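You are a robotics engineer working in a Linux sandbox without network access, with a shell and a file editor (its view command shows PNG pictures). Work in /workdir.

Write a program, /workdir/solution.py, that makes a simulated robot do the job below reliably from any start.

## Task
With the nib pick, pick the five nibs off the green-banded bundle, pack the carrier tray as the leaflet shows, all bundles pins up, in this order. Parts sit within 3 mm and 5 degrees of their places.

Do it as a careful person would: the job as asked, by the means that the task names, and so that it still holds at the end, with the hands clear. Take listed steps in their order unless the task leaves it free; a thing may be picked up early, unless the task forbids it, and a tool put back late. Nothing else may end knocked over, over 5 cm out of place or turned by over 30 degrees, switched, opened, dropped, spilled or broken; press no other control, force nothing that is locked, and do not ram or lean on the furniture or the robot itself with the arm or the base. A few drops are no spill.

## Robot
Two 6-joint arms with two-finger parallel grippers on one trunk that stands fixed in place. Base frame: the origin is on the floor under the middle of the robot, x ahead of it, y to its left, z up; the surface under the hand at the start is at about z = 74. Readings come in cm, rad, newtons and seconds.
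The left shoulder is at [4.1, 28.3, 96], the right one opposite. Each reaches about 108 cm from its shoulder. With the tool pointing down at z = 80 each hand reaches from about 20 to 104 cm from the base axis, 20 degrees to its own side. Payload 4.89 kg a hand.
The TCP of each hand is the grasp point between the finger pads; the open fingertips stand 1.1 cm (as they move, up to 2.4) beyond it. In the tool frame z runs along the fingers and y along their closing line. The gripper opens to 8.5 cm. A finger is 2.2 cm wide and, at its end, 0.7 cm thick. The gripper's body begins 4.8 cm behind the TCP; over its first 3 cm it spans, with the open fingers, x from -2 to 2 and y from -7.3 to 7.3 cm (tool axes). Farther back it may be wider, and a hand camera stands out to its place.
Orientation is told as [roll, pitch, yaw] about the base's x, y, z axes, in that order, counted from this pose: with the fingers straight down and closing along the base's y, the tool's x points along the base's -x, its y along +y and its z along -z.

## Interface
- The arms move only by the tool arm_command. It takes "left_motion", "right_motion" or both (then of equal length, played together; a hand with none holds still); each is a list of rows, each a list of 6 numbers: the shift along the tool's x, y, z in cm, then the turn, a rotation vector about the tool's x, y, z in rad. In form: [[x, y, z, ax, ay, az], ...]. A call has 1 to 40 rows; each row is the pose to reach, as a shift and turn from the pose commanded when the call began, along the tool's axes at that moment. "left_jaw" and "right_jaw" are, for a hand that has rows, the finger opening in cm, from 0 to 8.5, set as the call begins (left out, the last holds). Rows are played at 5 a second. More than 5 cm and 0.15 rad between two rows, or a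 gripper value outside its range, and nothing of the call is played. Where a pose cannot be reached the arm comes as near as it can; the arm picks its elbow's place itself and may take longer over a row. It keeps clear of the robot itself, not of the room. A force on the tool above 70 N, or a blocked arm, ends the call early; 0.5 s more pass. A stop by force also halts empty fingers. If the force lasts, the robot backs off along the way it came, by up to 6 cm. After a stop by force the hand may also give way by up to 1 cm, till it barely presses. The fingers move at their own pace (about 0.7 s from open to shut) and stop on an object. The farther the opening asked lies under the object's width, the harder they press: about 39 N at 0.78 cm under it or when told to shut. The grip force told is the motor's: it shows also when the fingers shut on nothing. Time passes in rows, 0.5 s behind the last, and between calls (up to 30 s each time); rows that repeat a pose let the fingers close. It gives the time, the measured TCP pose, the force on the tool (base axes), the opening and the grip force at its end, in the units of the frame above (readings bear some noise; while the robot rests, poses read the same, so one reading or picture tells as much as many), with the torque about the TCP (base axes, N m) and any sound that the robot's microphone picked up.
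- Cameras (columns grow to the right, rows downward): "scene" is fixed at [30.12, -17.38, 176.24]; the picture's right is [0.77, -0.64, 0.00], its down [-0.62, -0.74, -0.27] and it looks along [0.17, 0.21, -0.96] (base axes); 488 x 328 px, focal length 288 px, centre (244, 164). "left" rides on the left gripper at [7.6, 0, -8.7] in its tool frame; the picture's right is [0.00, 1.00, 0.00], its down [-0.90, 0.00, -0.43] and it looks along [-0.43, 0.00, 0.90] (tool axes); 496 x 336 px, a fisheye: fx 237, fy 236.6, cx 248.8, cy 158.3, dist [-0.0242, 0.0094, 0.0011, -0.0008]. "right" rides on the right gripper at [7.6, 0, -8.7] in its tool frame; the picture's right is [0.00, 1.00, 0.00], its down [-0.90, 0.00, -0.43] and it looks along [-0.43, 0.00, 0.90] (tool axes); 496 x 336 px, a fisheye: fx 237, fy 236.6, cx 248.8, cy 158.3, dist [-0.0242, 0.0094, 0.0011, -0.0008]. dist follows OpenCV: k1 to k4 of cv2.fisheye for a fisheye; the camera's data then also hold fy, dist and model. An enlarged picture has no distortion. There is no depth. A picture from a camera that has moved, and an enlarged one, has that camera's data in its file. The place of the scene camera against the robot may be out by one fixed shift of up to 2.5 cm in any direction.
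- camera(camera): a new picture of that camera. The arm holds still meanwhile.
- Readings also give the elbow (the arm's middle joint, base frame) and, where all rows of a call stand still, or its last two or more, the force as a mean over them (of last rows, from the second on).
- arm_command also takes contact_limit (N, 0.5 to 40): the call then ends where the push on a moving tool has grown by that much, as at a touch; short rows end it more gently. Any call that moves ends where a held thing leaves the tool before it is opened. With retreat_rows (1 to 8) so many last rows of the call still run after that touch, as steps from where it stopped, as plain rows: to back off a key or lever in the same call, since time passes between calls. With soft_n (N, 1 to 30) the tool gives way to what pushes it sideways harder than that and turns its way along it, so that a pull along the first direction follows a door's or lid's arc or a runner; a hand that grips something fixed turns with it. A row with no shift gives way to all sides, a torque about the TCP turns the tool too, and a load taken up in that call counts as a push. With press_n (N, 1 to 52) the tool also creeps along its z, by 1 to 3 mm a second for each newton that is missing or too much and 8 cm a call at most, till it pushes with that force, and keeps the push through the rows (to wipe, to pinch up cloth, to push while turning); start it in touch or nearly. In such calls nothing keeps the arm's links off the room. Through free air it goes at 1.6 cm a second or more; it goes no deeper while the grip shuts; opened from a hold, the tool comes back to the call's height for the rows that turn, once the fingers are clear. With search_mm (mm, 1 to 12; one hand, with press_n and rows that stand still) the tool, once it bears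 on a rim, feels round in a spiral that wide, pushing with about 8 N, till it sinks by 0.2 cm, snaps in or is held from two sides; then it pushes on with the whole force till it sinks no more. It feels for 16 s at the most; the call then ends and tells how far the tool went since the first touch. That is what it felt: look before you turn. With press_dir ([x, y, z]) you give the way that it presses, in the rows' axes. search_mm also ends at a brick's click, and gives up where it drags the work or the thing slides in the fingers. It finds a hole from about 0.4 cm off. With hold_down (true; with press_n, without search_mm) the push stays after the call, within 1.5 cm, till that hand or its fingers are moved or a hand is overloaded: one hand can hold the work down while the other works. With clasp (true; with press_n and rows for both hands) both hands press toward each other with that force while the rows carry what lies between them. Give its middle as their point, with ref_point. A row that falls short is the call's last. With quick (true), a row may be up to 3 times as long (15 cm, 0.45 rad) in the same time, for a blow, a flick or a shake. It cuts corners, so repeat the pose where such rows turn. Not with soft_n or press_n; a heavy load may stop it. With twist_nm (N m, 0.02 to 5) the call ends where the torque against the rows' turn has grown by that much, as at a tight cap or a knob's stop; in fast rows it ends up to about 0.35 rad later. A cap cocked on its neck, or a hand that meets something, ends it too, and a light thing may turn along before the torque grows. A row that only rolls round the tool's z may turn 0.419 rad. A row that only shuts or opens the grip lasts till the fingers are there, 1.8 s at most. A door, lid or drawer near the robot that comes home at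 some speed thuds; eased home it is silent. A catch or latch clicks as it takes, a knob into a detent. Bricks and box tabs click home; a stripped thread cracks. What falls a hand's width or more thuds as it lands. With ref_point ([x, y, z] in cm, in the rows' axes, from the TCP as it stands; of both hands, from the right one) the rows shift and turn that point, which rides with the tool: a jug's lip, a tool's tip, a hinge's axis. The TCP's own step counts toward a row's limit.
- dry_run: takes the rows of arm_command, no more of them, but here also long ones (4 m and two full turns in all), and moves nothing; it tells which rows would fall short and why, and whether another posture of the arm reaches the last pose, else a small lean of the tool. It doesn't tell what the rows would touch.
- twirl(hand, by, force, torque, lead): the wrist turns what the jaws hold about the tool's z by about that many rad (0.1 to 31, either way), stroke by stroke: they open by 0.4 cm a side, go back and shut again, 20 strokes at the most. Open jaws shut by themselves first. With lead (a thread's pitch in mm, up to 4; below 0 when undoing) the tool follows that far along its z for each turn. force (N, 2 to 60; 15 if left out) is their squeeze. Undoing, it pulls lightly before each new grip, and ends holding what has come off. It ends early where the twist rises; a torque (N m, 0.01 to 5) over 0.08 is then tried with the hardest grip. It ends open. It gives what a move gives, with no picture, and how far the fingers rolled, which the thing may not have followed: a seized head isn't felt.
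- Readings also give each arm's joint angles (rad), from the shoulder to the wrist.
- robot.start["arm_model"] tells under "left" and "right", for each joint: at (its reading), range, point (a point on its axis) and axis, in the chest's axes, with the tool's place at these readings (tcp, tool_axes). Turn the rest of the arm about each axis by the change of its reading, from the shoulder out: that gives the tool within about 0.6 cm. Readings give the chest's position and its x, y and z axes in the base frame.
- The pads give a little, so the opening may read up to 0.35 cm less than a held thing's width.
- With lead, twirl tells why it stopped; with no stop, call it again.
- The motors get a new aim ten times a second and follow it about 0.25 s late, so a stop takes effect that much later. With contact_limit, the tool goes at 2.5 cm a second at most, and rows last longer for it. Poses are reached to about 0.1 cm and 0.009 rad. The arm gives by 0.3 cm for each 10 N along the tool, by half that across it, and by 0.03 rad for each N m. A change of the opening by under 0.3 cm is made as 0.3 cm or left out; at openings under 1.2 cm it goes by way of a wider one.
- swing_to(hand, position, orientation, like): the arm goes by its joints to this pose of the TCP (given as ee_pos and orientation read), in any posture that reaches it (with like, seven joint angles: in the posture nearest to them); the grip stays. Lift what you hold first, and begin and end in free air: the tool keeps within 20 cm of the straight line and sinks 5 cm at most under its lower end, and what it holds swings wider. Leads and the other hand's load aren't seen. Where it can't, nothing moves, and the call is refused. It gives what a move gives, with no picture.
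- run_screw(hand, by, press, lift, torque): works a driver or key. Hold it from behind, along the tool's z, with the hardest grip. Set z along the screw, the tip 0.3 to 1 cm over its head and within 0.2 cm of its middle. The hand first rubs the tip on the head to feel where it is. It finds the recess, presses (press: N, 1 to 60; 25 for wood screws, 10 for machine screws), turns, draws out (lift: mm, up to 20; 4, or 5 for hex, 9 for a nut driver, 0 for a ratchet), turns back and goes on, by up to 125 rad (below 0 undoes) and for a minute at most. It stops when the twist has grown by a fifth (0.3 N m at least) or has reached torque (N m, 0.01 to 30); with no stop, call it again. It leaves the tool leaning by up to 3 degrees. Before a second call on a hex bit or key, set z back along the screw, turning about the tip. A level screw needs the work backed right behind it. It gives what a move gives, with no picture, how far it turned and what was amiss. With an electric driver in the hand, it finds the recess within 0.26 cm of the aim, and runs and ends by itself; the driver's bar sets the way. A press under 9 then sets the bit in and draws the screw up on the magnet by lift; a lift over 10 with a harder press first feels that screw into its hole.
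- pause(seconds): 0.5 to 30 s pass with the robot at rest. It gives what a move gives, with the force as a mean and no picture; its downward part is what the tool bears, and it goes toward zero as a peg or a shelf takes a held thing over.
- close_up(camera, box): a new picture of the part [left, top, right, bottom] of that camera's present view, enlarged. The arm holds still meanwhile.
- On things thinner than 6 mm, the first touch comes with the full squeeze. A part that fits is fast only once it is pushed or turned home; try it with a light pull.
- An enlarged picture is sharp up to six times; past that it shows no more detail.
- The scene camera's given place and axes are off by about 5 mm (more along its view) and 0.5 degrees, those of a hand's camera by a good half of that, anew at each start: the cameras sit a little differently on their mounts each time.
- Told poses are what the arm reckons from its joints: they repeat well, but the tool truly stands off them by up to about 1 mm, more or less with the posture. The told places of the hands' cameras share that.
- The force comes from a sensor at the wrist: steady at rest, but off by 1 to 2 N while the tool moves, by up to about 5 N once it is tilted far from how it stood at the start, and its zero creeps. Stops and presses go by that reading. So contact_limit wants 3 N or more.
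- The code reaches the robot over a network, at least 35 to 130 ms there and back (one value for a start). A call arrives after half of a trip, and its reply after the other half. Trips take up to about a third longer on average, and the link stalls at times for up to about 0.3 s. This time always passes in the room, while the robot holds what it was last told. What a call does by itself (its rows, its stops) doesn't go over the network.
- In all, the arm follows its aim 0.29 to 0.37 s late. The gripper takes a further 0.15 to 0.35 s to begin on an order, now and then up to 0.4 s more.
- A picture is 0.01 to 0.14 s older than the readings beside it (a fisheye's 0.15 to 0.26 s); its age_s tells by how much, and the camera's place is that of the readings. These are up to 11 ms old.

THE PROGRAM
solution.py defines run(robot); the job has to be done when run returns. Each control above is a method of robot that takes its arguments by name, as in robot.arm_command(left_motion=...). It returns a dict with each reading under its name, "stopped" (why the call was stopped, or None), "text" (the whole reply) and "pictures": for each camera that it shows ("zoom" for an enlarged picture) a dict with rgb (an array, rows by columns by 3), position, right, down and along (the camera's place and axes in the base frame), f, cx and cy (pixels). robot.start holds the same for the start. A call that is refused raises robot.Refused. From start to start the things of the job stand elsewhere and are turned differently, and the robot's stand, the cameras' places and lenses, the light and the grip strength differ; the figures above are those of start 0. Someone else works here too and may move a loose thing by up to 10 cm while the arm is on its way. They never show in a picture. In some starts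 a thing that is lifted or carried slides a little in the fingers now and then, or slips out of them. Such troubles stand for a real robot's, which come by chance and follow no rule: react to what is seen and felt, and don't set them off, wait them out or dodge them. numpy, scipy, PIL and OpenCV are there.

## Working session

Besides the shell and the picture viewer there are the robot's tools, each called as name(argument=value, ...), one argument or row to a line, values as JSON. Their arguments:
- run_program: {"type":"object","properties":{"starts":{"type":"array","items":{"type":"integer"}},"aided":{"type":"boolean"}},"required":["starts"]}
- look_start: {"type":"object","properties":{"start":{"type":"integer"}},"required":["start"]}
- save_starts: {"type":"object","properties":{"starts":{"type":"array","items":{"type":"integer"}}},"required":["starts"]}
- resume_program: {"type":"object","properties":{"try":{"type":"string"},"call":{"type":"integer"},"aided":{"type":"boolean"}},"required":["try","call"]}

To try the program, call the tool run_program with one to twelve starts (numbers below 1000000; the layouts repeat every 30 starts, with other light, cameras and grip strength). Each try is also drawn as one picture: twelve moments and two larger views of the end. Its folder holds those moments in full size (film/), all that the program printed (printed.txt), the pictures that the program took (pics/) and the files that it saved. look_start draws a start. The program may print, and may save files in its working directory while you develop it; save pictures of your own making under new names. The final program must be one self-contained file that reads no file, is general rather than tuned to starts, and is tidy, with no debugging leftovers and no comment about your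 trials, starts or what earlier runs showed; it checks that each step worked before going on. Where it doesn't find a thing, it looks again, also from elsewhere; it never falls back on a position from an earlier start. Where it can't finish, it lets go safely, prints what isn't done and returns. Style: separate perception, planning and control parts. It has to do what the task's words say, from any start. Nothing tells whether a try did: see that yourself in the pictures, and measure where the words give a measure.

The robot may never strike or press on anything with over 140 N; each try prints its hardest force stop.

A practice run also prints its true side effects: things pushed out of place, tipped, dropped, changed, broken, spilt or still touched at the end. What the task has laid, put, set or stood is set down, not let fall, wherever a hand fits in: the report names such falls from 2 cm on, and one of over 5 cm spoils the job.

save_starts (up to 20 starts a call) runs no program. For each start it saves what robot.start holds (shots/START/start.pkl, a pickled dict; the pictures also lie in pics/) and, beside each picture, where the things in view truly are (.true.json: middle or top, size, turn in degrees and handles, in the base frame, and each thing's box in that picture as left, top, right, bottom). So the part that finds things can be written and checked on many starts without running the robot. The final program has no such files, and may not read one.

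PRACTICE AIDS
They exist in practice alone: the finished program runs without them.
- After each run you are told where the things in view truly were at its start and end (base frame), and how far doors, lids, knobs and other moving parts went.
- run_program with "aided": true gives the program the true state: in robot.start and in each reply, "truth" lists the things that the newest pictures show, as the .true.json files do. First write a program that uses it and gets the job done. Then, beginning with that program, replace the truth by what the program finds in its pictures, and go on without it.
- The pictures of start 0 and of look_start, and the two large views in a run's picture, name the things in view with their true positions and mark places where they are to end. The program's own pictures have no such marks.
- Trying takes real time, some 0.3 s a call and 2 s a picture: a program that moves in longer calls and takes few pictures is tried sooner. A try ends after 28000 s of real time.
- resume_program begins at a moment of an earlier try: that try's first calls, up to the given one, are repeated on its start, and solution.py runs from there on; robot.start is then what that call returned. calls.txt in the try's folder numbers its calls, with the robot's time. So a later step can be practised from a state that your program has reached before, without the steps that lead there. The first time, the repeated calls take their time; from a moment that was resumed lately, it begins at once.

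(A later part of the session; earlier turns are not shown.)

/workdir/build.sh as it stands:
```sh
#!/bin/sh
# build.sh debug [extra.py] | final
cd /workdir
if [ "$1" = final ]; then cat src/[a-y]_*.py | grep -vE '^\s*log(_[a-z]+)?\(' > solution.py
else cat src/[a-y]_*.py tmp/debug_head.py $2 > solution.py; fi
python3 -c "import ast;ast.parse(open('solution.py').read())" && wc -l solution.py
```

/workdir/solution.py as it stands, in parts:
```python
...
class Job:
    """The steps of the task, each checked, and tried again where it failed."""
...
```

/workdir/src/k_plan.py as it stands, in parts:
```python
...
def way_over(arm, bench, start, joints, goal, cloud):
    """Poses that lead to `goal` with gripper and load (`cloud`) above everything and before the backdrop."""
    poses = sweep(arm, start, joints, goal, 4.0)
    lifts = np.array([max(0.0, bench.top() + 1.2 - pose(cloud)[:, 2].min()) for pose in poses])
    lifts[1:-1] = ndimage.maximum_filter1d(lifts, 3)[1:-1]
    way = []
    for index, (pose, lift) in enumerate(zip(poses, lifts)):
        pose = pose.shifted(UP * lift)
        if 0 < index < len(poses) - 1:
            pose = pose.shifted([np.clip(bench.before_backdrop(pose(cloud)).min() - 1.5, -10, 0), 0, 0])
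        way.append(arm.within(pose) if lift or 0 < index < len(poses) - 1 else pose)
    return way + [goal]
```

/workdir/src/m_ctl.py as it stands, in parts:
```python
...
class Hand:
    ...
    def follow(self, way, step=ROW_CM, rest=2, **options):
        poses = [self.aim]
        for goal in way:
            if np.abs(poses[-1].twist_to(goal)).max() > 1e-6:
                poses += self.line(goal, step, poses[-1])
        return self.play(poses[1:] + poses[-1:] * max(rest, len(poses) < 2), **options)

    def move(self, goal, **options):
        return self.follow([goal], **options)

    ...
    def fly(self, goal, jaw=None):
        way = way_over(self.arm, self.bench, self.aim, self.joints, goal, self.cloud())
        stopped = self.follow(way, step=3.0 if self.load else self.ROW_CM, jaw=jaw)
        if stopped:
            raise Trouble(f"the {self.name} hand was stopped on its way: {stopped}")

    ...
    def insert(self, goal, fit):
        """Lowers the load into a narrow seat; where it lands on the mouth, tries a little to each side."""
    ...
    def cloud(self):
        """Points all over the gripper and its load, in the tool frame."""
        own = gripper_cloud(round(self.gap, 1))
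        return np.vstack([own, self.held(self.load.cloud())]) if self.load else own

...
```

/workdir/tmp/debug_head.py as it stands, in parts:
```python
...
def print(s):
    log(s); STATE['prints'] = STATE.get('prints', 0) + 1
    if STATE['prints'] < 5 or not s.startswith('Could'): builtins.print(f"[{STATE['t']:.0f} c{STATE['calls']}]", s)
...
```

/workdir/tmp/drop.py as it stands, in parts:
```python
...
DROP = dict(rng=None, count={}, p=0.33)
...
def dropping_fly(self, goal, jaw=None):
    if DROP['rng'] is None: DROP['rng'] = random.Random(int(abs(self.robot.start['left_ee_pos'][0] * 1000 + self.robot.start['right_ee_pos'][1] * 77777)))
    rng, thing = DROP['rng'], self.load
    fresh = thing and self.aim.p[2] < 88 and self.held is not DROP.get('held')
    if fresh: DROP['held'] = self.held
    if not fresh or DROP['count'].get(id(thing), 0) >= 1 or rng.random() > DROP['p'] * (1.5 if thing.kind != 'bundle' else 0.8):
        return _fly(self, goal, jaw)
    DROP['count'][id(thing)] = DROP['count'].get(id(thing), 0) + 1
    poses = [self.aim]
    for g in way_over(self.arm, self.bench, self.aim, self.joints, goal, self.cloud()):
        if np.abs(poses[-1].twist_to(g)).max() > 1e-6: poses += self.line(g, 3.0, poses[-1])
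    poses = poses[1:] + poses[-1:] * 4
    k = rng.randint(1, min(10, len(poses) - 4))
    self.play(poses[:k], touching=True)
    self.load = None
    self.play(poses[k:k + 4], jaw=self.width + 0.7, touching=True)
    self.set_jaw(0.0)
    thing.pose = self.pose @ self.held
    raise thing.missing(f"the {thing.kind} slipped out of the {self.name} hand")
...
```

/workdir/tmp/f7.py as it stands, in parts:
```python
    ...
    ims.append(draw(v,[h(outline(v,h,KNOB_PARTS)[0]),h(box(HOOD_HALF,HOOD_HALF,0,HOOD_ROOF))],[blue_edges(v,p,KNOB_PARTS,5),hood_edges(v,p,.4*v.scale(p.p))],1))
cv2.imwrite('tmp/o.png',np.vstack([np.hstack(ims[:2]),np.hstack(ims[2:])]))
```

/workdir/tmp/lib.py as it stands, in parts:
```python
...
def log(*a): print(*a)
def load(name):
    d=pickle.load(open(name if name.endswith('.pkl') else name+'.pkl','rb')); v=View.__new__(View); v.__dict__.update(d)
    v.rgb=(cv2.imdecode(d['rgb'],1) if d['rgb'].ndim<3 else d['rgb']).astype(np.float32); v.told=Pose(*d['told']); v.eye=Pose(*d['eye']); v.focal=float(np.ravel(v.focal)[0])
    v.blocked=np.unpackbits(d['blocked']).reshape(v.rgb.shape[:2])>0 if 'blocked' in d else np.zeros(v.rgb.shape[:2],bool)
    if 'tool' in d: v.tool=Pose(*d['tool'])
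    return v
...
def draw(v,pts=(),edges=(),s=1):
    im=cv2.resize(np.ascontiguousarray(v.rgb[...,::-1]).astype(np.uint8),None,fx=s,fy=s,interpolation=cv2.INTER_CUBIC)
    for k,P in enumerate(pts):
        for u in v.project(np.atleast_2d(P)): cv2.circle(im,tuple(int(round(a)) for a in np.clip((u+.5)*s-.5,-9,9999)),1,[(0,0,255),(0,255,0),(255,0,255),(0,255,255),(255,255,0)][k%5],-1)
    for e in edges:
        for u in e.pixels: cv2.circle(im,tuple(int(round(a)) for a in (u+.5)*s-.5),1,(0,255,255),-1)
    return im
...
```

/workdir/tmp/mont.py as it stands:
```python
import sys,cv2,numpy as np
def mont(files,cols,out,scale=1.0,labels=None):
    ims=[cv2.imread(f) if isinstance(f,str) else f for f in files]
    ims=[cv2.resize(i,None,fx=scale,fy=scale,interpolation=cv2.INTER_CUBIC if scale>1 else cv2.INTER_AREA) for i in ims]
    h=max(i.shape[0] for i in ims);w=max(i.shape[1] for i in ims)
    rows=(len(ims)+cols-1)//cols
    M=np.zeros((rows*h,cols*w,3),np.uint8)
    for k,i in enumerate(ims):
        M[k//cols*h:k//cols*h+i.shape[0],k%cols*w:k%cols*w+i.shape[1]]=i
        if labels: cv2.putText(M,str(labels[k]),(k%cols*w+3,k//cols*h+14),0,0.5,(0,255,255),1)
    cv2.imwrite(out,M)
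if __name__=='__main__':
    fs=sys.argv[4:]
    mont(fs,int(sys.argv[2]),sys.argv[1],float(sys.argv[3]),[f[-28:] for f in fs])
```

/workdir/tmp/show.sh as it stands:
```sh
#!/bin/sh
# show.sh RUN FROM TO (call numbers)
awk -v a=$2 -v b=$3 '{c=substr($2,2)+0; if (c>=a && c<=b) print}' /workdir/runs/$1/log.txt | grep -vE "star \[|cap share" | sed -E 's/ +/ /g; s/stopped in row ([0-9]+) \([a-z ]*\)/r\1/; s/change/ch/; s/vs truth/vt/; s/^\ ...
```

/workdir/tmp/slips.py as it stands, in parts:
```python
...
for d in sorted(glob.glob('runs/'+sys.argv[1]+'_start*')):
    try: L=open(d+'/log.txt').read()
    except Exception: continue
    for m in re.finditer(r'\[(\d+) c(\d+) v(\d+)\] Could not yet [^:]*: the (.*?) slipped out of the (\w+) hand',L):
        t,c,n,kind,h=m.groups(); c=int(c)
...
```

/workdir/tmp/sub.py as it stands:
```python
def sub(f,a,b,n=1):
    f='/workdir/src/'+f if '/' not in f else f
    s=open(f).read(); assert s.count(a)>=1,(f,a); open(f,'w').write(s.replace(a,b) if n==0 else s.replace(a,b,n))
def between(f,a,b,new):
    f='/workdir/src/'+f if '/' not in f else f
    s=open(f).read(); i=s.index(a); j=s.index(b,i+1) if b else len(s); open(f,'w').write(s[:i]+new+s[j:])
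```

```bash
cd /workdir; tmp/show.sh 022_start57 67 135 230; echo ...; tmp/show.sh 022_start57 340 400 230
```

```text
[c67 v26] Could not yet pick the nibs off the green bundle: the green bundle slipped out of the left hand.
[c67 v26] at persist:2326 > pick_nibs:2371 > travel:1787 > dropping_fly:2558
[c70 v27] looked for green bundle [63.188 1.511 76.] 0.0 [[64.6, -4.3, 76.0]]
[c70 v27] take green bundle [64.617 -4.281 76.] [63.976 -4.391 76.8] [0.697 0.12 -0.707] 5.58
[c73 v28] refit green bundle 0.97
[c73 v28] seen green bundle [64.13 -4.35 76.] ch [-0.05 0. 0.] [0. 0. 0.] vt [-0.07 0.05 0.1] yaw 0.0/100.0 tilt 90.0/90
[c76 v28] gap 4.05
[c80 v28] take pick [62.949 -11.213 75.7] [62.95 -12.213 77.] [-0.001 0.707 -0.707] 2.59
[c82 v29] refit pick 0.62
[c82 v29] seen pick [62.71 -11.24 75.7] ch [-0.24 -0.03 0.] [0. 0. -0.1] vt [0.01 1.96 0.] yaw 90.0/-90.0 tilt 0.0/0
[c85 v29] gap 1.04
[c92 v31] cap [68.043 -3.476 87.685] reliefs [12.506 12.326 11.263 11.328 12.304]
[c93 v32] refit_held pick 0.55
[c93 v32] seen pick [71.06 -8.02 83.14] ch [-0.01 3.61 -1.84] [0. 50.1 0.1] vt [-0.04 5.48 -1.36] yaw 90.6/-90.0 tilt 34.9/15
[c105 v32] floor at -0.65 -0.2 [-0.054 -0.001] [-0.394 -0.035 -0.702]
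[c111 v34] cap [68.038 -3.45 87.674] reliefs [10.885 10.859 10.779 10.986 10.815]
[c112 v35] refit_held pick 0.71
[c112 v35] seen pick [70.98 -9.21 89.65] ch [-0.03 1.43 -0.7] [0.1 9.1 0.1] vt [-0.02 6.89 -2.05] yaw 90.9/-90.0 tilt 44.1/15
[c124 v35] floor at -0.65 0.1 [-0.032 0.053] [-0.361 -0.033 -0.606]
[c130 v37] cap [68.031 -3.555 87.758] reliefs [10.174 10.763 10.811 11.353 10.552]
[c131 v38] refit_held pick 0.63
[c131 v38] seen pick [71.09 -10. 91.27] ch [-0.04 -0.02 -0.02] [0.1 -0.1 -0.] vt [-0.11 6.9 -2.03] yaw 90.9/-90.0 tilt 43.9/15
...
[c340 v71] refit_held pick 0.66
[c340 v71] seen pick [70.98 -10.01 91.22] ch [-0. -0.01 0.02] [-0.1 -0.1 0.1] vt [-0.02 6.89 -1.98] yaw 90.9/-90.0 tilt 43.4/17
[c352 v71] floor at -0.65 0.4 [-0.081 0.023] [-0.375 -0.032 -0.662]
[c358 v73] cap [67.977 -3.419 87.626] reliefs [9.543 11.028 10.559 10.535 10.028]
[c359 v74] refit_held pick 0.67
[c359 v74] seen pick [71.01 -10.03 91.23] ch [0.02 0.03 -0.] [0. 0.1 -0.1] vt [-0.09 6.97 -2.07] yaw 90.8/-90.0 tilt 43.6/17
[c371 v74] floor at -0.65 -0.2 [-0.039 0.031] [-0.318 -0.075 -0.667]
[c377 v76] cap [67.978 -3.549 87.748] reliefs [10.159 11.072 10.886 10.873 10.552]
[c379 v76] Could not yet pick the nibs off the green bundle: a nib does not come off.
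[c379 v76] at persist:2326 > pick_nibs:2377 > clear:2249
[c380 v76] reply right r25: the force on the tool passed its limit at 178 N (the readings are from after the stop); the commanded pose is now the measured one [9.641 0.529 3.546] [1.6 1.2 -1.4] 1.04 []
[c380 v76] Could not yet pick the nibs off the green bundle: the right hand was stopped on its way: r25: the force on the tool passed its limit at 178 N (the readings are from after the stop); the commanded pose is now the measure
[c380 v76] at persist:2325 > restore_order:2345 > put_down:2129 > set_down:2102 > travel:1787 > dropping_fly:2546 > fly:1776
[c382 v76] reply right r3: the force on the tool passed its limit at 72 N (the readings are from after the stop); the commanded pose is now the measured one [10.339 0.286 2.799] [-0.8 1. -2.1] 1.25 []
[c383 v76] Could not yet pick the nibs off the green bundle: the pick slipped out of the right hand.
[c383 v76] at persist:2325 > restore_order:2345 > put_down:2129 > set_down:2102 > travel:1787 > dropping_fly:2558
[c387 v77] looked for pick [63.135 -10.945 76.] 0.0 [[60.2, -14.3, 74.6]]
[c389 v77] reply left r12: CONTACT [-0.623 0.032 -0.692] [1. 0.9 0.1] 4.05 []
[c389 v77] set down green bundle [62.316 2.458 74.] 0.1
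[c392 v77] take green bundle [62.271 2.485 76.95] [62.271 1.685 78.3] [0. 0.707 -0.707] 5.58
[c395 v78] seen green bundle [62.26 2.49 77.39] ch [-0.02 0. 0.] [-0. -0. -178.8] vt [-0.14 -0.01 -0.01] yaw 1.1/-143.0 tilt 0.0/0
[c398 v78] gap 4.05
[c400 v78] Could not yet pick the nibs off the green bundle: the right hand has no way to grasp the pick.
[c400 v78] at persist:2326 > pick_nibs:2372 > take:2069 > approach:2055
```

View /workdir/runs/022_start57/film.png

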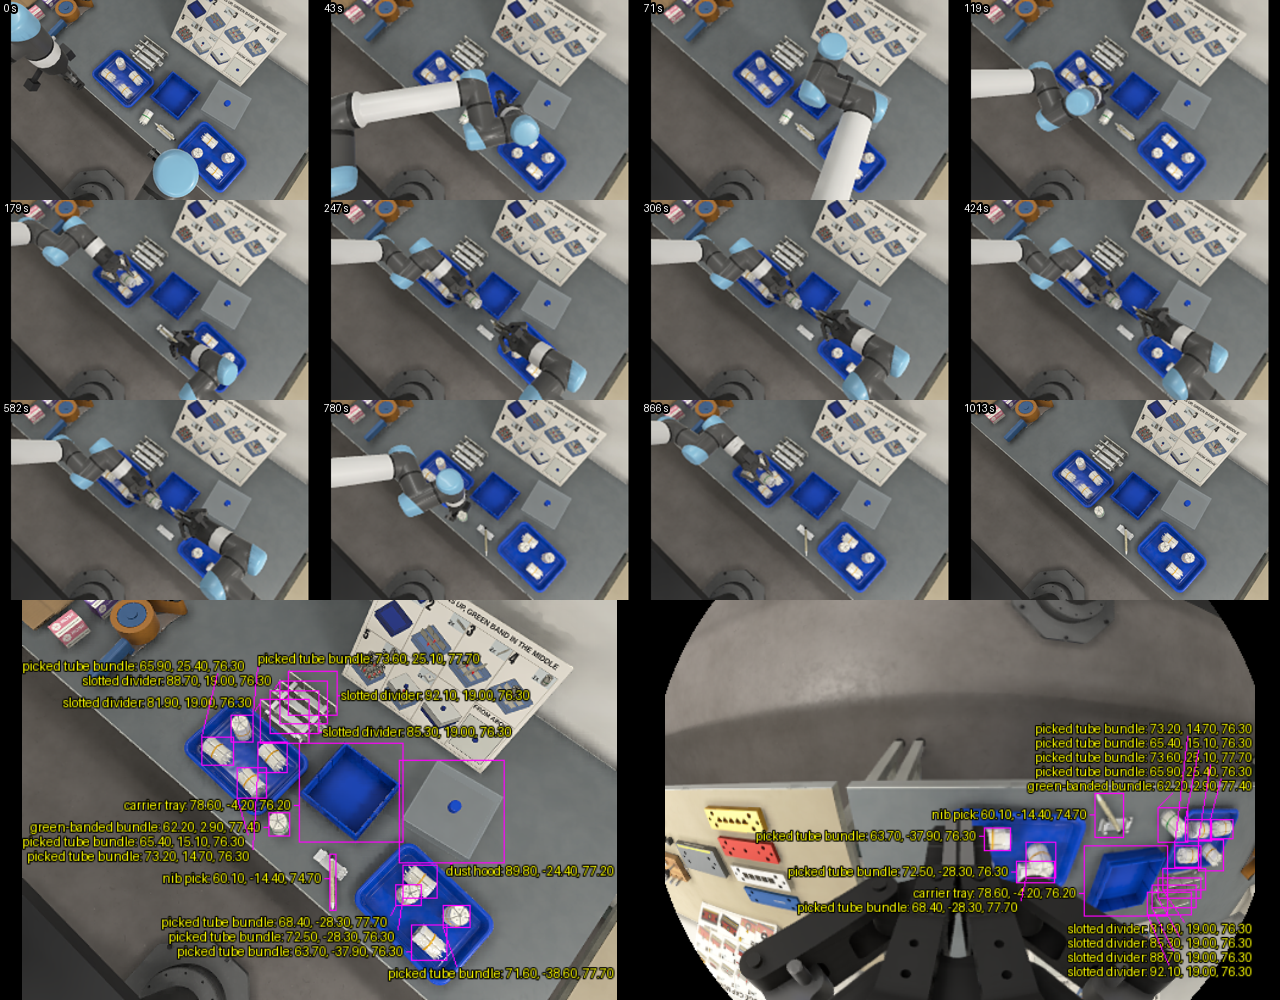

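```bash
cd /workdir && cat src/h_pick.py; cat > tmp/x.py <<'E'
from lib import *
import lib,re
ims=[]
for s,kind in [(52,'divider'),(34,'divider'),(39,'divider'),(43,'divider'),(48,'divider'),(58,'divider'),(51,'pick'),(30,'pick'),(31,'pick'),(42,'pick'),(57,'pick'),(35,'divider')]:
    d=f'runs/022_start{s}'; L=open(d+'/log.txt').read()
    m=list(re.finditer(r' v(\d+)\] Could not yet [^:]*: the '+kind+' slipped',L))[-1]
    n=int(m.group(1))+1; v=load(f'{d}/v{n:03d}')
    print(s,n,[(t['centre'],t['yaw'],t['tilt'],t['foot_top_z']) for t in v.truth if kind in t['name']])
    im=draw(v); cv2.putText(im,str(s),(5,20),0,.7,(0,255,255),2); ims.append(im)
cv2.imwrite('tmp/o.png',np.vstack([np.hstack(ims[i:i+4]) for i in (0,4,8)]))
E
python3 tmp/x.py
```

```text
# ------------------------------------------------- perception: pick and hood

def pick_edges(view, pose, reach):
    tape = outline(view, pose, [PICK_TAPE], 2.0)
    points, normals = outline(view, pose, [PICK_CONE], 2.0)
    bare = points[:, 0] > 4.6
    return [Edges(view, pose, *tape, warmth(view.rgb), reach, 5, share=1.0),
            Edges(view, pose, points[bare], normals[bare], greyness(view.rgb), reach, 4, share=1.0)]


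def fit_pick(view, pose, freedoms, doubt=0.6):
    scale = view.scale(pose.p)
    return fit_pose(pose, lambda p, reach: pick_edges(view, p, reach), freedoms,
                    [max(2.0, r * scale) for r in (doubt, 0.3, 0.2, 0.1)], max(1.0, scale / 20))


def picks(view, centre, half):
    """The nib pick, as a frame in its middle with x toward the needle: a warm shaft between a black and a white end."""
    top = TopMap([view], TABLE + 1.4, centre, half + 8.0, 0.1)
    warm, level = warmth(top.rgb), np.log(greyness(top.rgb) + 10)
    yaws, scores = np.radians(np.arange(0, 360, 3.0)), []
    for yaw in yaws:
        strip = Strip(top, yaw)
        tint, grey = strip.take(np.clip(warm, -15, 45)), strip.take(level)
        shaft = [strip.mean(tint, x - 1.3, x + 1.3, 0.5) for x in (-3.1, -0.3, 2.5)]
        proud = np.min([part - np.maximum(strip.aside(part, -1.1), strip.aside(part, 1.1)) for part in shaft], axis=0)
        ends = strip.mean(grey, 4.4, 5.1, 0.3) - strip.mean(grey, -6.15, -5.6, 0.3)
        scores.append(strip.give(np.minimum(proud / 20, ends) + 0.2 * ends))
    found = []
    for pose, _ in top.best_places(scores, yaws, 0.6, 6.0, 2):
        close = view.eye.p[2] < pose.p[2] + 30
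        height = fit_pick(view, pose, free(x=0.4, y=0.4, z=1.0, yaw=0.05))[0].p[2] - TABLE if close else PICK_REST
        pose.p = view.at_height(view.project(pose.p), TABLE + (PICK_REST if height > 1.1 else PICK_RADIUS))
        pose, share = fit_pick(view, pose, free(x=0.4, y=0.4, yaw=0.05))
        if share > 0.55:
            found.append(pose)
    return found


def hood_edges(view, pose, reach):
    """The edges of the clear hood's roof, but for those that have the foot of a wall close beside them."""
    sides = [about_z(k * np.pi / 2) for k in range(4)]
    sides = [side for side in sides if not -0.3 < pose.local(view.eye.p) @ side[:, 0] - HOOD_HALF < 6]
    edge = np.array([[HOOD_HALF, y, HOOD_ROOF] for y in np.arange(-7.6, 7.7, 0.25)])
    points, outward = np.vstack([edge @ side.T for side in sides]), np.repeat([side[:, 0] for side in sides], len(edge), axis=0)
    return Edges(view, pose, points, picture_normals(view, pose, points, outward), view.rgb.mean(axis=-1), reach, 2.5, share=1.0)


def knobs(view, centre, half, base=TABLE):
    """Places of small round blue patches with no blue near them."""
    top = TopMap([view], base + KNOB_TOP - 0.6, centre, half + 4.5, 0.2)
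    blue, radius = blueness(top.rgb) > 0.25, np.hypot(*top.stencil(4.5, 0.0))
    score = top.mean_under(blue, radius < 1.0) - 2 * top.mean_under(blue, (radius > 2.4) & (radius < 4.4))
    return [pose.shifted(UP * (base - top.z)) for pose, _ in top.best_places([score], [0.0], 0.7, 5.0, 3)]


def hoods(view, centre, half, floor):
    """The dust hood, as a frame under its middle: a blue knob in the middle of a faint square."""
    found = []
    for base in (TABLE, TABLE + TRAY_LEDGE):
        for pose in knobs(view, centre, half, base):
            pose, share = fit_knob(view, pose)
            if share > 0.35 and (floor(pose.p) > TABLE) == (base > TABLE):
                pose, share = fit_hood(view, pose @ Pose(R=about_z(hood_yaw(view, pose))), free(x=0.3, y=0.3, yaw=0.03))
                found += [pose] * (share > 0.5)
    return found


def hood_yaw(view, pose):
    grey, yaws, scores = view.rgb.mean(axis=-1), np.radians(np.arange(0, 90, 1.0)), []
    inner, outer = (np.array([[HOOD_HALF + step, y, HOOD_ROOF] for y in np.arange(-7.5, 7.6, 0.5)]) for step in (-0.3, 0.3))
    for yaw in np.r_[yaws, yaws + np.pi / 2, yaws + np.pi, yaws - np.pi / 2]:
        a, b = (view.project((pose @ Pose(R=about_z(yaw)))(line)) for line in (inner, outer))
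        scores.append(np.mean(np.clip(view.sample(a, grey) - view.sample(b, grey), -5, 8) * view.shows(a) * view.shows(b)))
    return yaws[np.reshape(scores, (4, -1)).sum(axis=0).argmax()]


def knob_edges(view, pose, reach):
    return Edges(view, pose, *outline(view, pose, [KNOB], 1.0), blue_excess(view.rgb), reach, 14, share=1.0)


def fit_knob(view, pose):
    return fit_pose(pose, lambda p, reach: [knob_edges(view, p, reach)], free(x=0.4, y=0.4),
                    [max(2.0, r * view.scale(pose.p)) for r in (0.8, 0.4, 0.2)])


def fit_hood(view, pose, freedoms):
    scale = view.scale(pose.p)
    return fit_pose(fit_knob(view, pose)[0], lambda p, reach: [hood_edges(view, p, reach), knob_edges(view, p, reach)], freedoms,
                    [max(2.0, r * scale) for r in (0.45, 0.3, 0.15)], max(1.0, scale / 14))


def trays(view, centre, half):
    top = TopMap([view], TABLE + TRAY_LEDGE, centre, half + 14.0, 0.3)
    found = []
    for pose, score in blue_frames(top, (8.1, 8.1), np.pi / 2, 4):
        pose, share = fit_blue(view, pose.shifted(-UP * TRAY_LEDGE), TRAY_PARTS, free(x=1, y=1, yaw=0.1), 1.2)
        if score > 0.55 and share > 0.55:
            found.append(pose)
    return found
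52 76 [([77.2, -0.2, 76.3], -170.0, 0, [74.4, 78.2]), ([79.4, 20.5, 75.5], -105.0, 93, [74.0, 76.9]), ([83.8, 29.0, 76.3], -90.0, 175, [74.4, 78.2]), ([87.1, 29.0, 76.3], -90.0, 180, [74.4, 78.2])]
34 54 [([71.2, 7.6, 76.3], 63.0, 0, [74.4, 78.2]), ([67.8, 31.3, 75.9], -112.0, 90, [75.8, 76.1]), ([73.7, 34.0, 76.3], -90.0, 180, [74.4, 78.2]), ([77.1, 34.0, 76.3], -90.0, 180, [74.4, 78.2])]
39 50 [([72.1, 18.8, 76.5], -88.0, 90, [76.4, 76.7]), ([80.3, 19.0, 76.3], -90.0, 0, [74.4, 78.2]), ([83.7, 19.0, 76.3], -90.0, 180, [74.4, 78.2]), ([87.1, 19.0, 76.3], -90.0, 180, [74.4, 78.2])]
43 50 [([85.1, 19.0, 75.3], -119.0, 94, [74.0, 76.6]), ([90.4, 29.0, 76.3], -90.0, 5, [74.4, 78.2]), ([93.7, 29.0, 76.3], -90.0, 180, [74.4, 78.2]), ([97.1, 29.0, 76.3], -90.0, 180, [74.4, 78.2])]
48 80 [([84.3, 10.1, 74.5], -55.0, 91, [74.0, 75.1]), ([73.7, 19.2, 75.5], -84.0, 137, [74.0, 77.0]), ([83.7, 24.0, 76.3], -90.0, 179, [74.4, 78.2]), ([87.1, 24.0, 76.3], -90.0, 180, [74.4, 78.2])]
58 57 [([80.9, 19.2, 75.3], -95.0, 91, [74.0, 76.6]), ([88.0, 16.5, 75.9], -96.0, 1, [74.0, 77.8]), ([83.7, 29.0, 76.3], -90.0, 180, [74.4, 78.2]), ([87.1, 29.0, 76.3], -90.0, 180, [74.4, 78.2])]
51 32 [([51.2, -8.1, 74.5], -96.0, 90, [74.0, 75.0]), ([48.6, 34.5, 76.3], -83.0, 90, [74.3, 78.3]), ([56.3, 34.8, 77.7], -48.0, 0, [74.3, 81.0]), ([48.9, 24.1, 76.3], 84.0, 90, [74.3, 78.3]), ([56.7, 24.4, 76.3], -90.0, 90, [74.3, 78.3]), ([48.6, -25.0, 77.7], 79.0, 0, [74.3, 81.0]), ([56.3, -23.8, 76.3], 102.0, 90, [74.3, 78.3]), ([50.2, -35.2, 76.3], -78.0, 90, [74.3, 78.3]), ([57.9, -34.0, 77.7], -161.0, 0, [74.3, 81.0])]
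30 32 [([50.4, -5.6, 75.1], -122.0, 13, [73.6, 76.7]), ([49.3, 32.6, 76.3], -139.0, 90, [74.3, 78.3]), ([57.0, 33.5, 77.7], -44.0, 0, [74.3, 81.0]), ([50.5, 22.2, 76.3], 165.0, 90, [74.3, 78.3]), ([58.2, 23.1, 76.3], -104.0, 90, [74.3, 78.3]), ([47.8, -28.4, 77.7], 74.0, 0, [74.3, 81.0]), ([55.6, -27.8, 76.3], 97.0, 90, [74.3, 78.3]), ([48.5, -38.7, 76.3], -83.0, 90, [74.3, 78.3]), ([56.3, -38.2, 77.7], -166.0, 0, [74.3, 81.0])]
31 46 [([61.2, -7.3, 74.5], -90.0, 45, [73.8, 75.2]), ([58.7, 33.5, 76.3], -85.0, 90, [74.3, 78.3]), ([66.4, 33.7, 77.7], -49.0, 0, [74.3, 81.0]), ([58.8, 23.1, 76.3], 83.0, 90, [74.3, 78.3]), ([66.6, 23.2, 76.3], -92.0, 90, [74.3, 78.3]), ([58.0, -23.9, 77.7], 68.0, 0, [74.3, 81.0]), ([65.8, -24.1, 76.3], 91.0, 90, [74.3, 78.3]), ([57.7, -34.2, 76.3], -89.0, 90, [74.3, 78.3]), ([65.5, -34.5, 77.7], -172.0, 0, [74.3, 81.0])]
42 49 [([65.2, -1.4, 74.5], -77.0, 90, [74.0, 75.0]), ([59.8, 39.0, 76.3], -81.0, 90, [74.3, 78.3]), ([67.5, 39.6, 77.7], -46.0, 0, [74.3, 81.0]), ([60.6, 28.6, 76.3], 86.0, 90, [74.3, 78.3]), ([68.4, 29.2, 76.3], -88.0, 90, [74.3, 78.3]), ([58.3, -20.8, 77.7], 70.0, 0, [74.3, 81.0]), ([66.1, -20.8, 76.3], 93.0, 90, [74.3, 78.3]), ([58.2, -31.2, 76.3], -87.0, 90, [74.3, 78.3]), ([66.1, -31.2, 77.7], -170.0, 0, [74.3, 81.0])]
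57 77 [([60.1, -14.4, 74.7], 42.0, 88, [73.9, 75.6]), ([65.9, 25.4, 76.3], -88.0, 90, [74.3, 78.3]), ([73.6, 25.1, 77.7], -53.0, 0, [74.3, 81.0]), ([65.4, 15.1, 76.3], 79.0, 90, [74.3, 78.3]), ([73.2, 14.7, 76.3], -95.0, 90, [74.3, 78.3]), ([68.4, -28.3, 77.7], 8.0, 0, [74.3, 81.0]), ([72.5, -28.3, 76.3], 166.0, 90, [74.3, 78.3]), ([63.7, -37.9, 76.3], 179.0, 90, [74.3, 78.3]), ([71.6, -38.6, 77.7], -175.0, 0, [74.3, 81.0])]
35 78 [([80.5, 4.4, 76.3], -126.0, 0, [74.4, 78.2]), ([76.4, 7.4, 76.3], 54.0, 0, [74.4, 78.2]), ([79.9, 7.9, 76.3], 144.0, 180, [74.4, 78.2]), ([86.0, 21.9, 75.9], -141.0, 180, [74.0, 77.8])]
```

View /workdir/tmp/o.png

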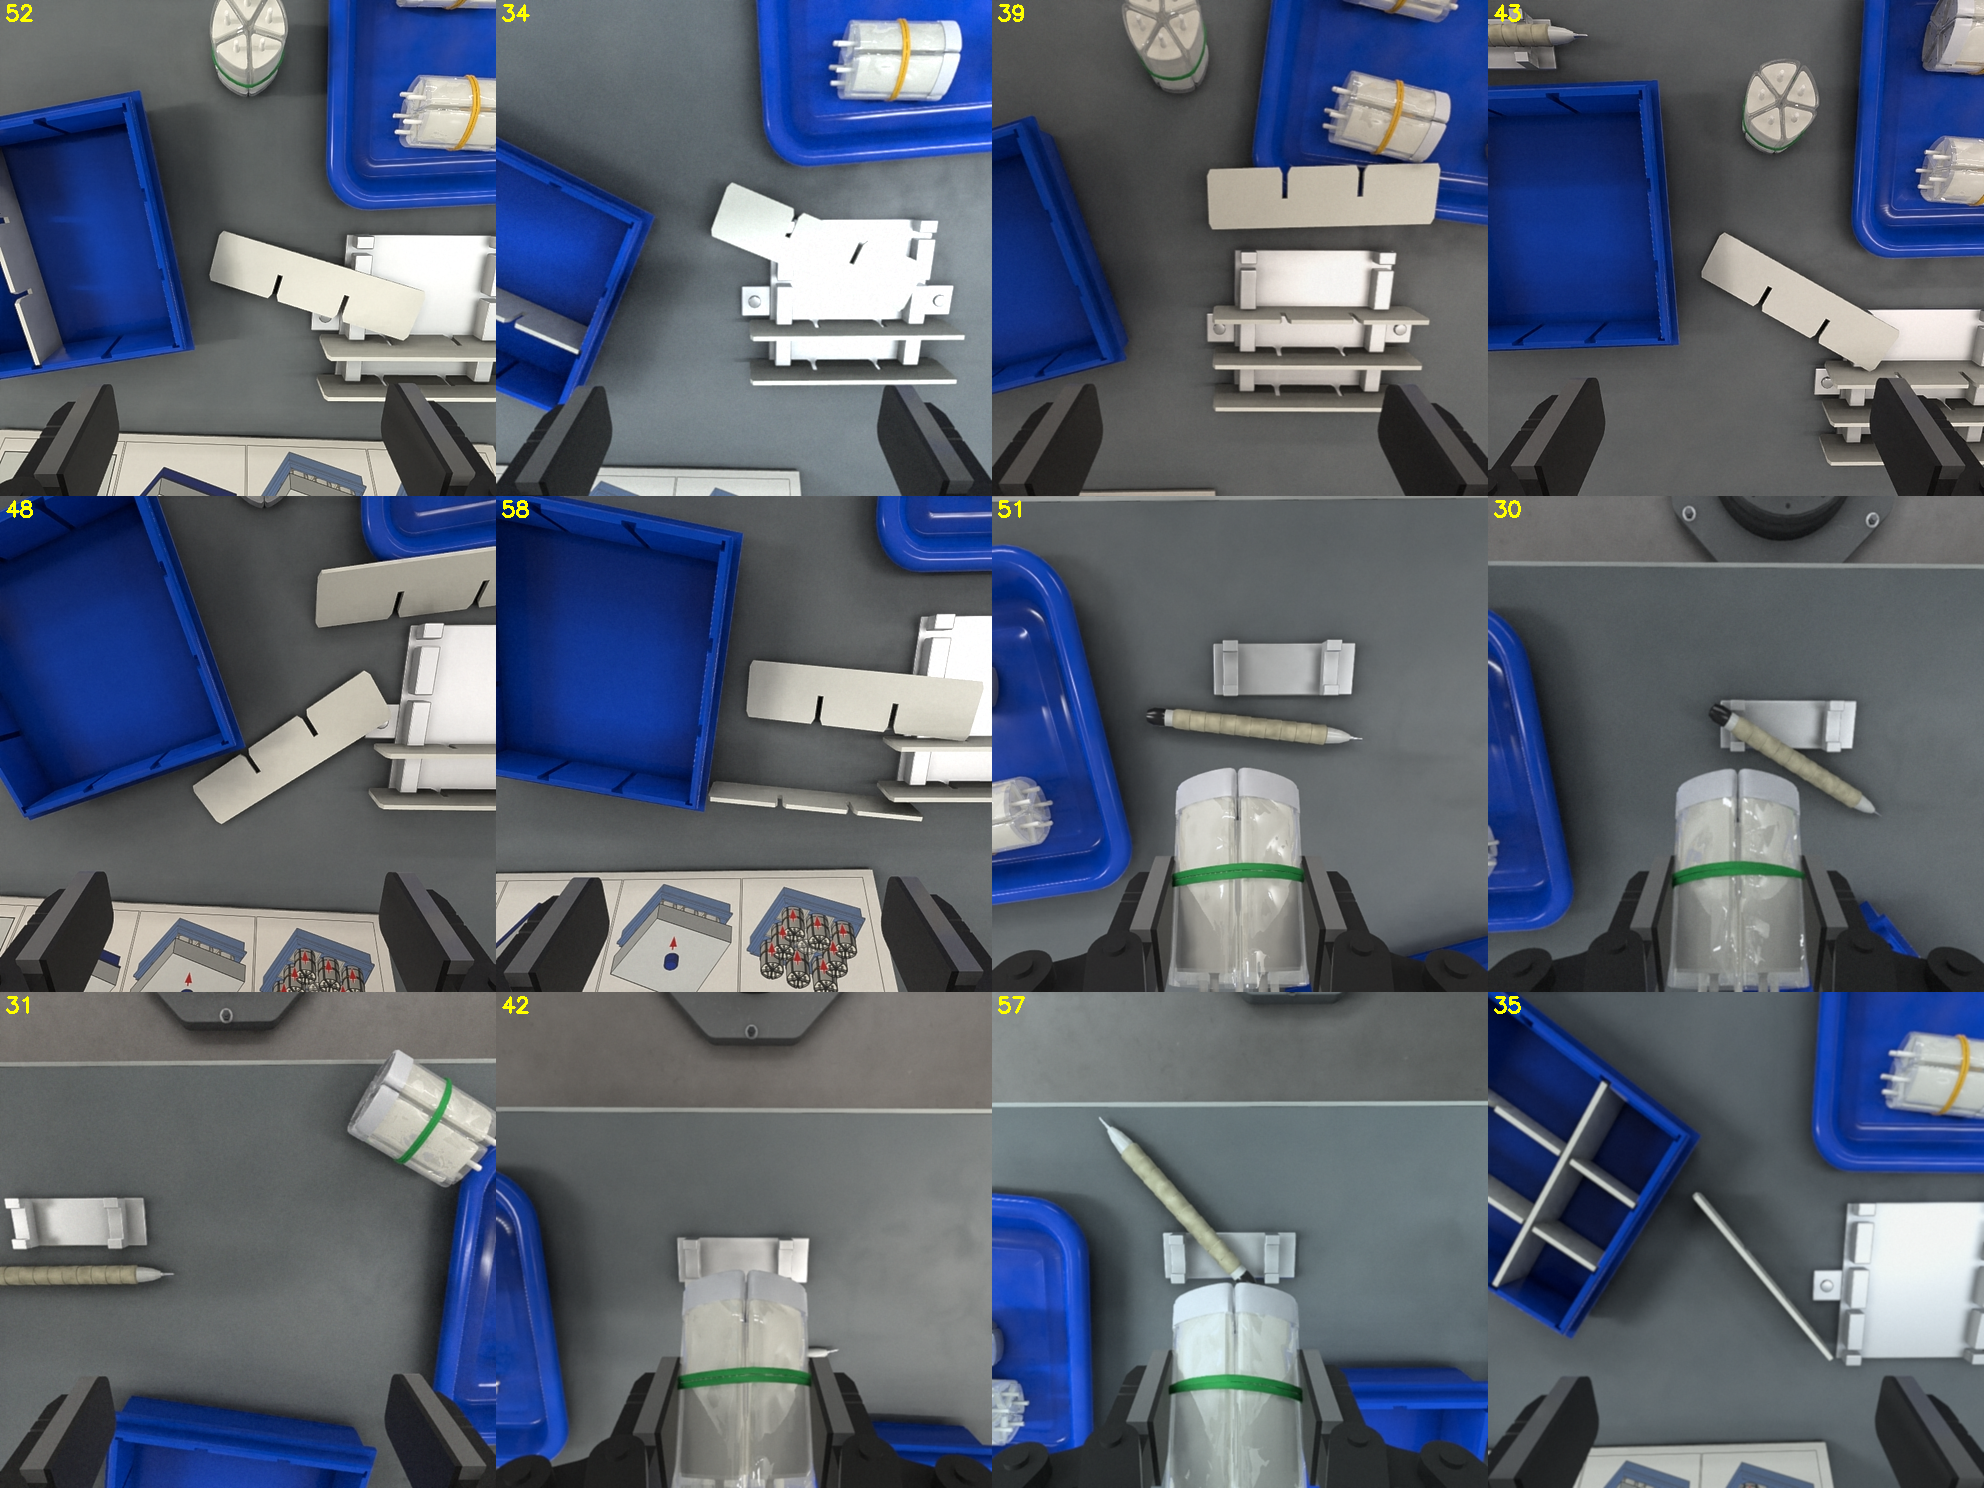

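```bash
cd /workdir && cat > tmp/ed5.py <<'E'
import sys; sys.path.insert(0,'tmp')
from sub import *
f='src/m_ctl.py'
sub(f,'''        way = way_over(self.arm, self.bench, self.aim, self.joints, goal, self.cloud())
        stopped = self.follow(way, step=3.0 if self.load else self.ROW_CM, jaw=jaw)
        if stopped:
''','''        """Goes briskly above the things, and slowly, feeling for a touch, where it sinks among them."""
        way = way_over(self.arm, self.bench, self.aim, self.joints, goal, self.cloud())
        sinks = way[-1].p[2] > goal.p[2] + 0.5
        stopped = self.follow(way + [goal] * (not sinks), step=3.0 if self.load else self.ROW_CM, rest=1 if sinks else 2, jaw=jaw)
        if sinks and not stopped:
            stopped = self.move(goal, step=0.5, contact_limit=12)
        if stopped:
''')
sub('src/k_plan.py','''    return way + [goal]''','''    return way''')
sub('src/k_plan.py','''"""Poses that lead to `goal` with''','''"""Poses that lead to `goal`, or to over it, with''')
sub('tmp/drop.py',"self.joints, goal, self.cloud()):","self.joints, goal, self.cloud()) + [goal]:")
sub('tmp/drop.py',"DROP['p'] * (1.5 if thing.kind != 'bundle' else 0.8)","DROP['p'].get(thing.kind, 0)")
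sub('tmp/drop.py',"p=0.33)","p={'bundle': 0.5, 'green bundle': 0.5, 'hood': 1.0}, nibs=False)")
sub('tmp/drop.py',"min(10, len","min(12, len")
E
python3 tmp/ed5.py; cat >> tmp/drop.py <<'E'
if not DROP['nibs']: Job.pick_nibs = lambda self: None
E
./build.sh debug tmp/drop.py && cp solution.py tmp/solution_023.py; grep -h "refit pick" runs/02*/log.txt | awk '{print $NF}' | sort -n | tr '\n' ' ' | cut -c1-300; echo; grep -h "refit_held pick" runs/02[01]*/log.txt runs/022_start{35,52,48,58,34,39,43}/log.txt | awk '{print $NF}' | sort -n | tr '\n' ' ' | cut -c1-300
```

```text
2564 solution.py
0.62 0.76 0.78 0.82 0.84 0.85 0.89 0.9 0.9 0.91 0.92 0.94 0.95 0.95 0.95 0.96 0.96 0.97 0.97 0.98 0.98 0.98 0.98 0.98 0.99 0.99 0.99 0.99 0.99 0.99 0.99 1.0 1.0 1.0 1.0 1.0 1.0 1.0 1.0 1.0 1.0 1.0 1.0 1.0 1.0 1.0 1.0 1.0 1.0 1.0 1.0 1.0 1.0 1.0 1.0 1.0 1.0 1.0 1.0 1.0 1.0 1.0 1.0 1.0 1.0 1.0 1.0 1.0

0.85 0.89 0.89 0.9 0.93 0.95 0.95 0.95 0.95 0.96 0.96 0.96 0.97 0.97 0.97 0.97 0.97 0.97 0.97 0.97 0.97 0.97 0.97 0.97 0.98 0.98 0.98 0.98 0.98 0.98 0.98 0.98 0.98 0.98 0.98 0.98 0.98 0.98 0.98 0.98 0.98 0.99 0.99 0.99 0.99 0.99 0.99 0.99 0.99 0.99 0.99 0.99 0.99 0.99 0.99 0.99 1.0 1.0 1.0 1.0 1.0 1
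```

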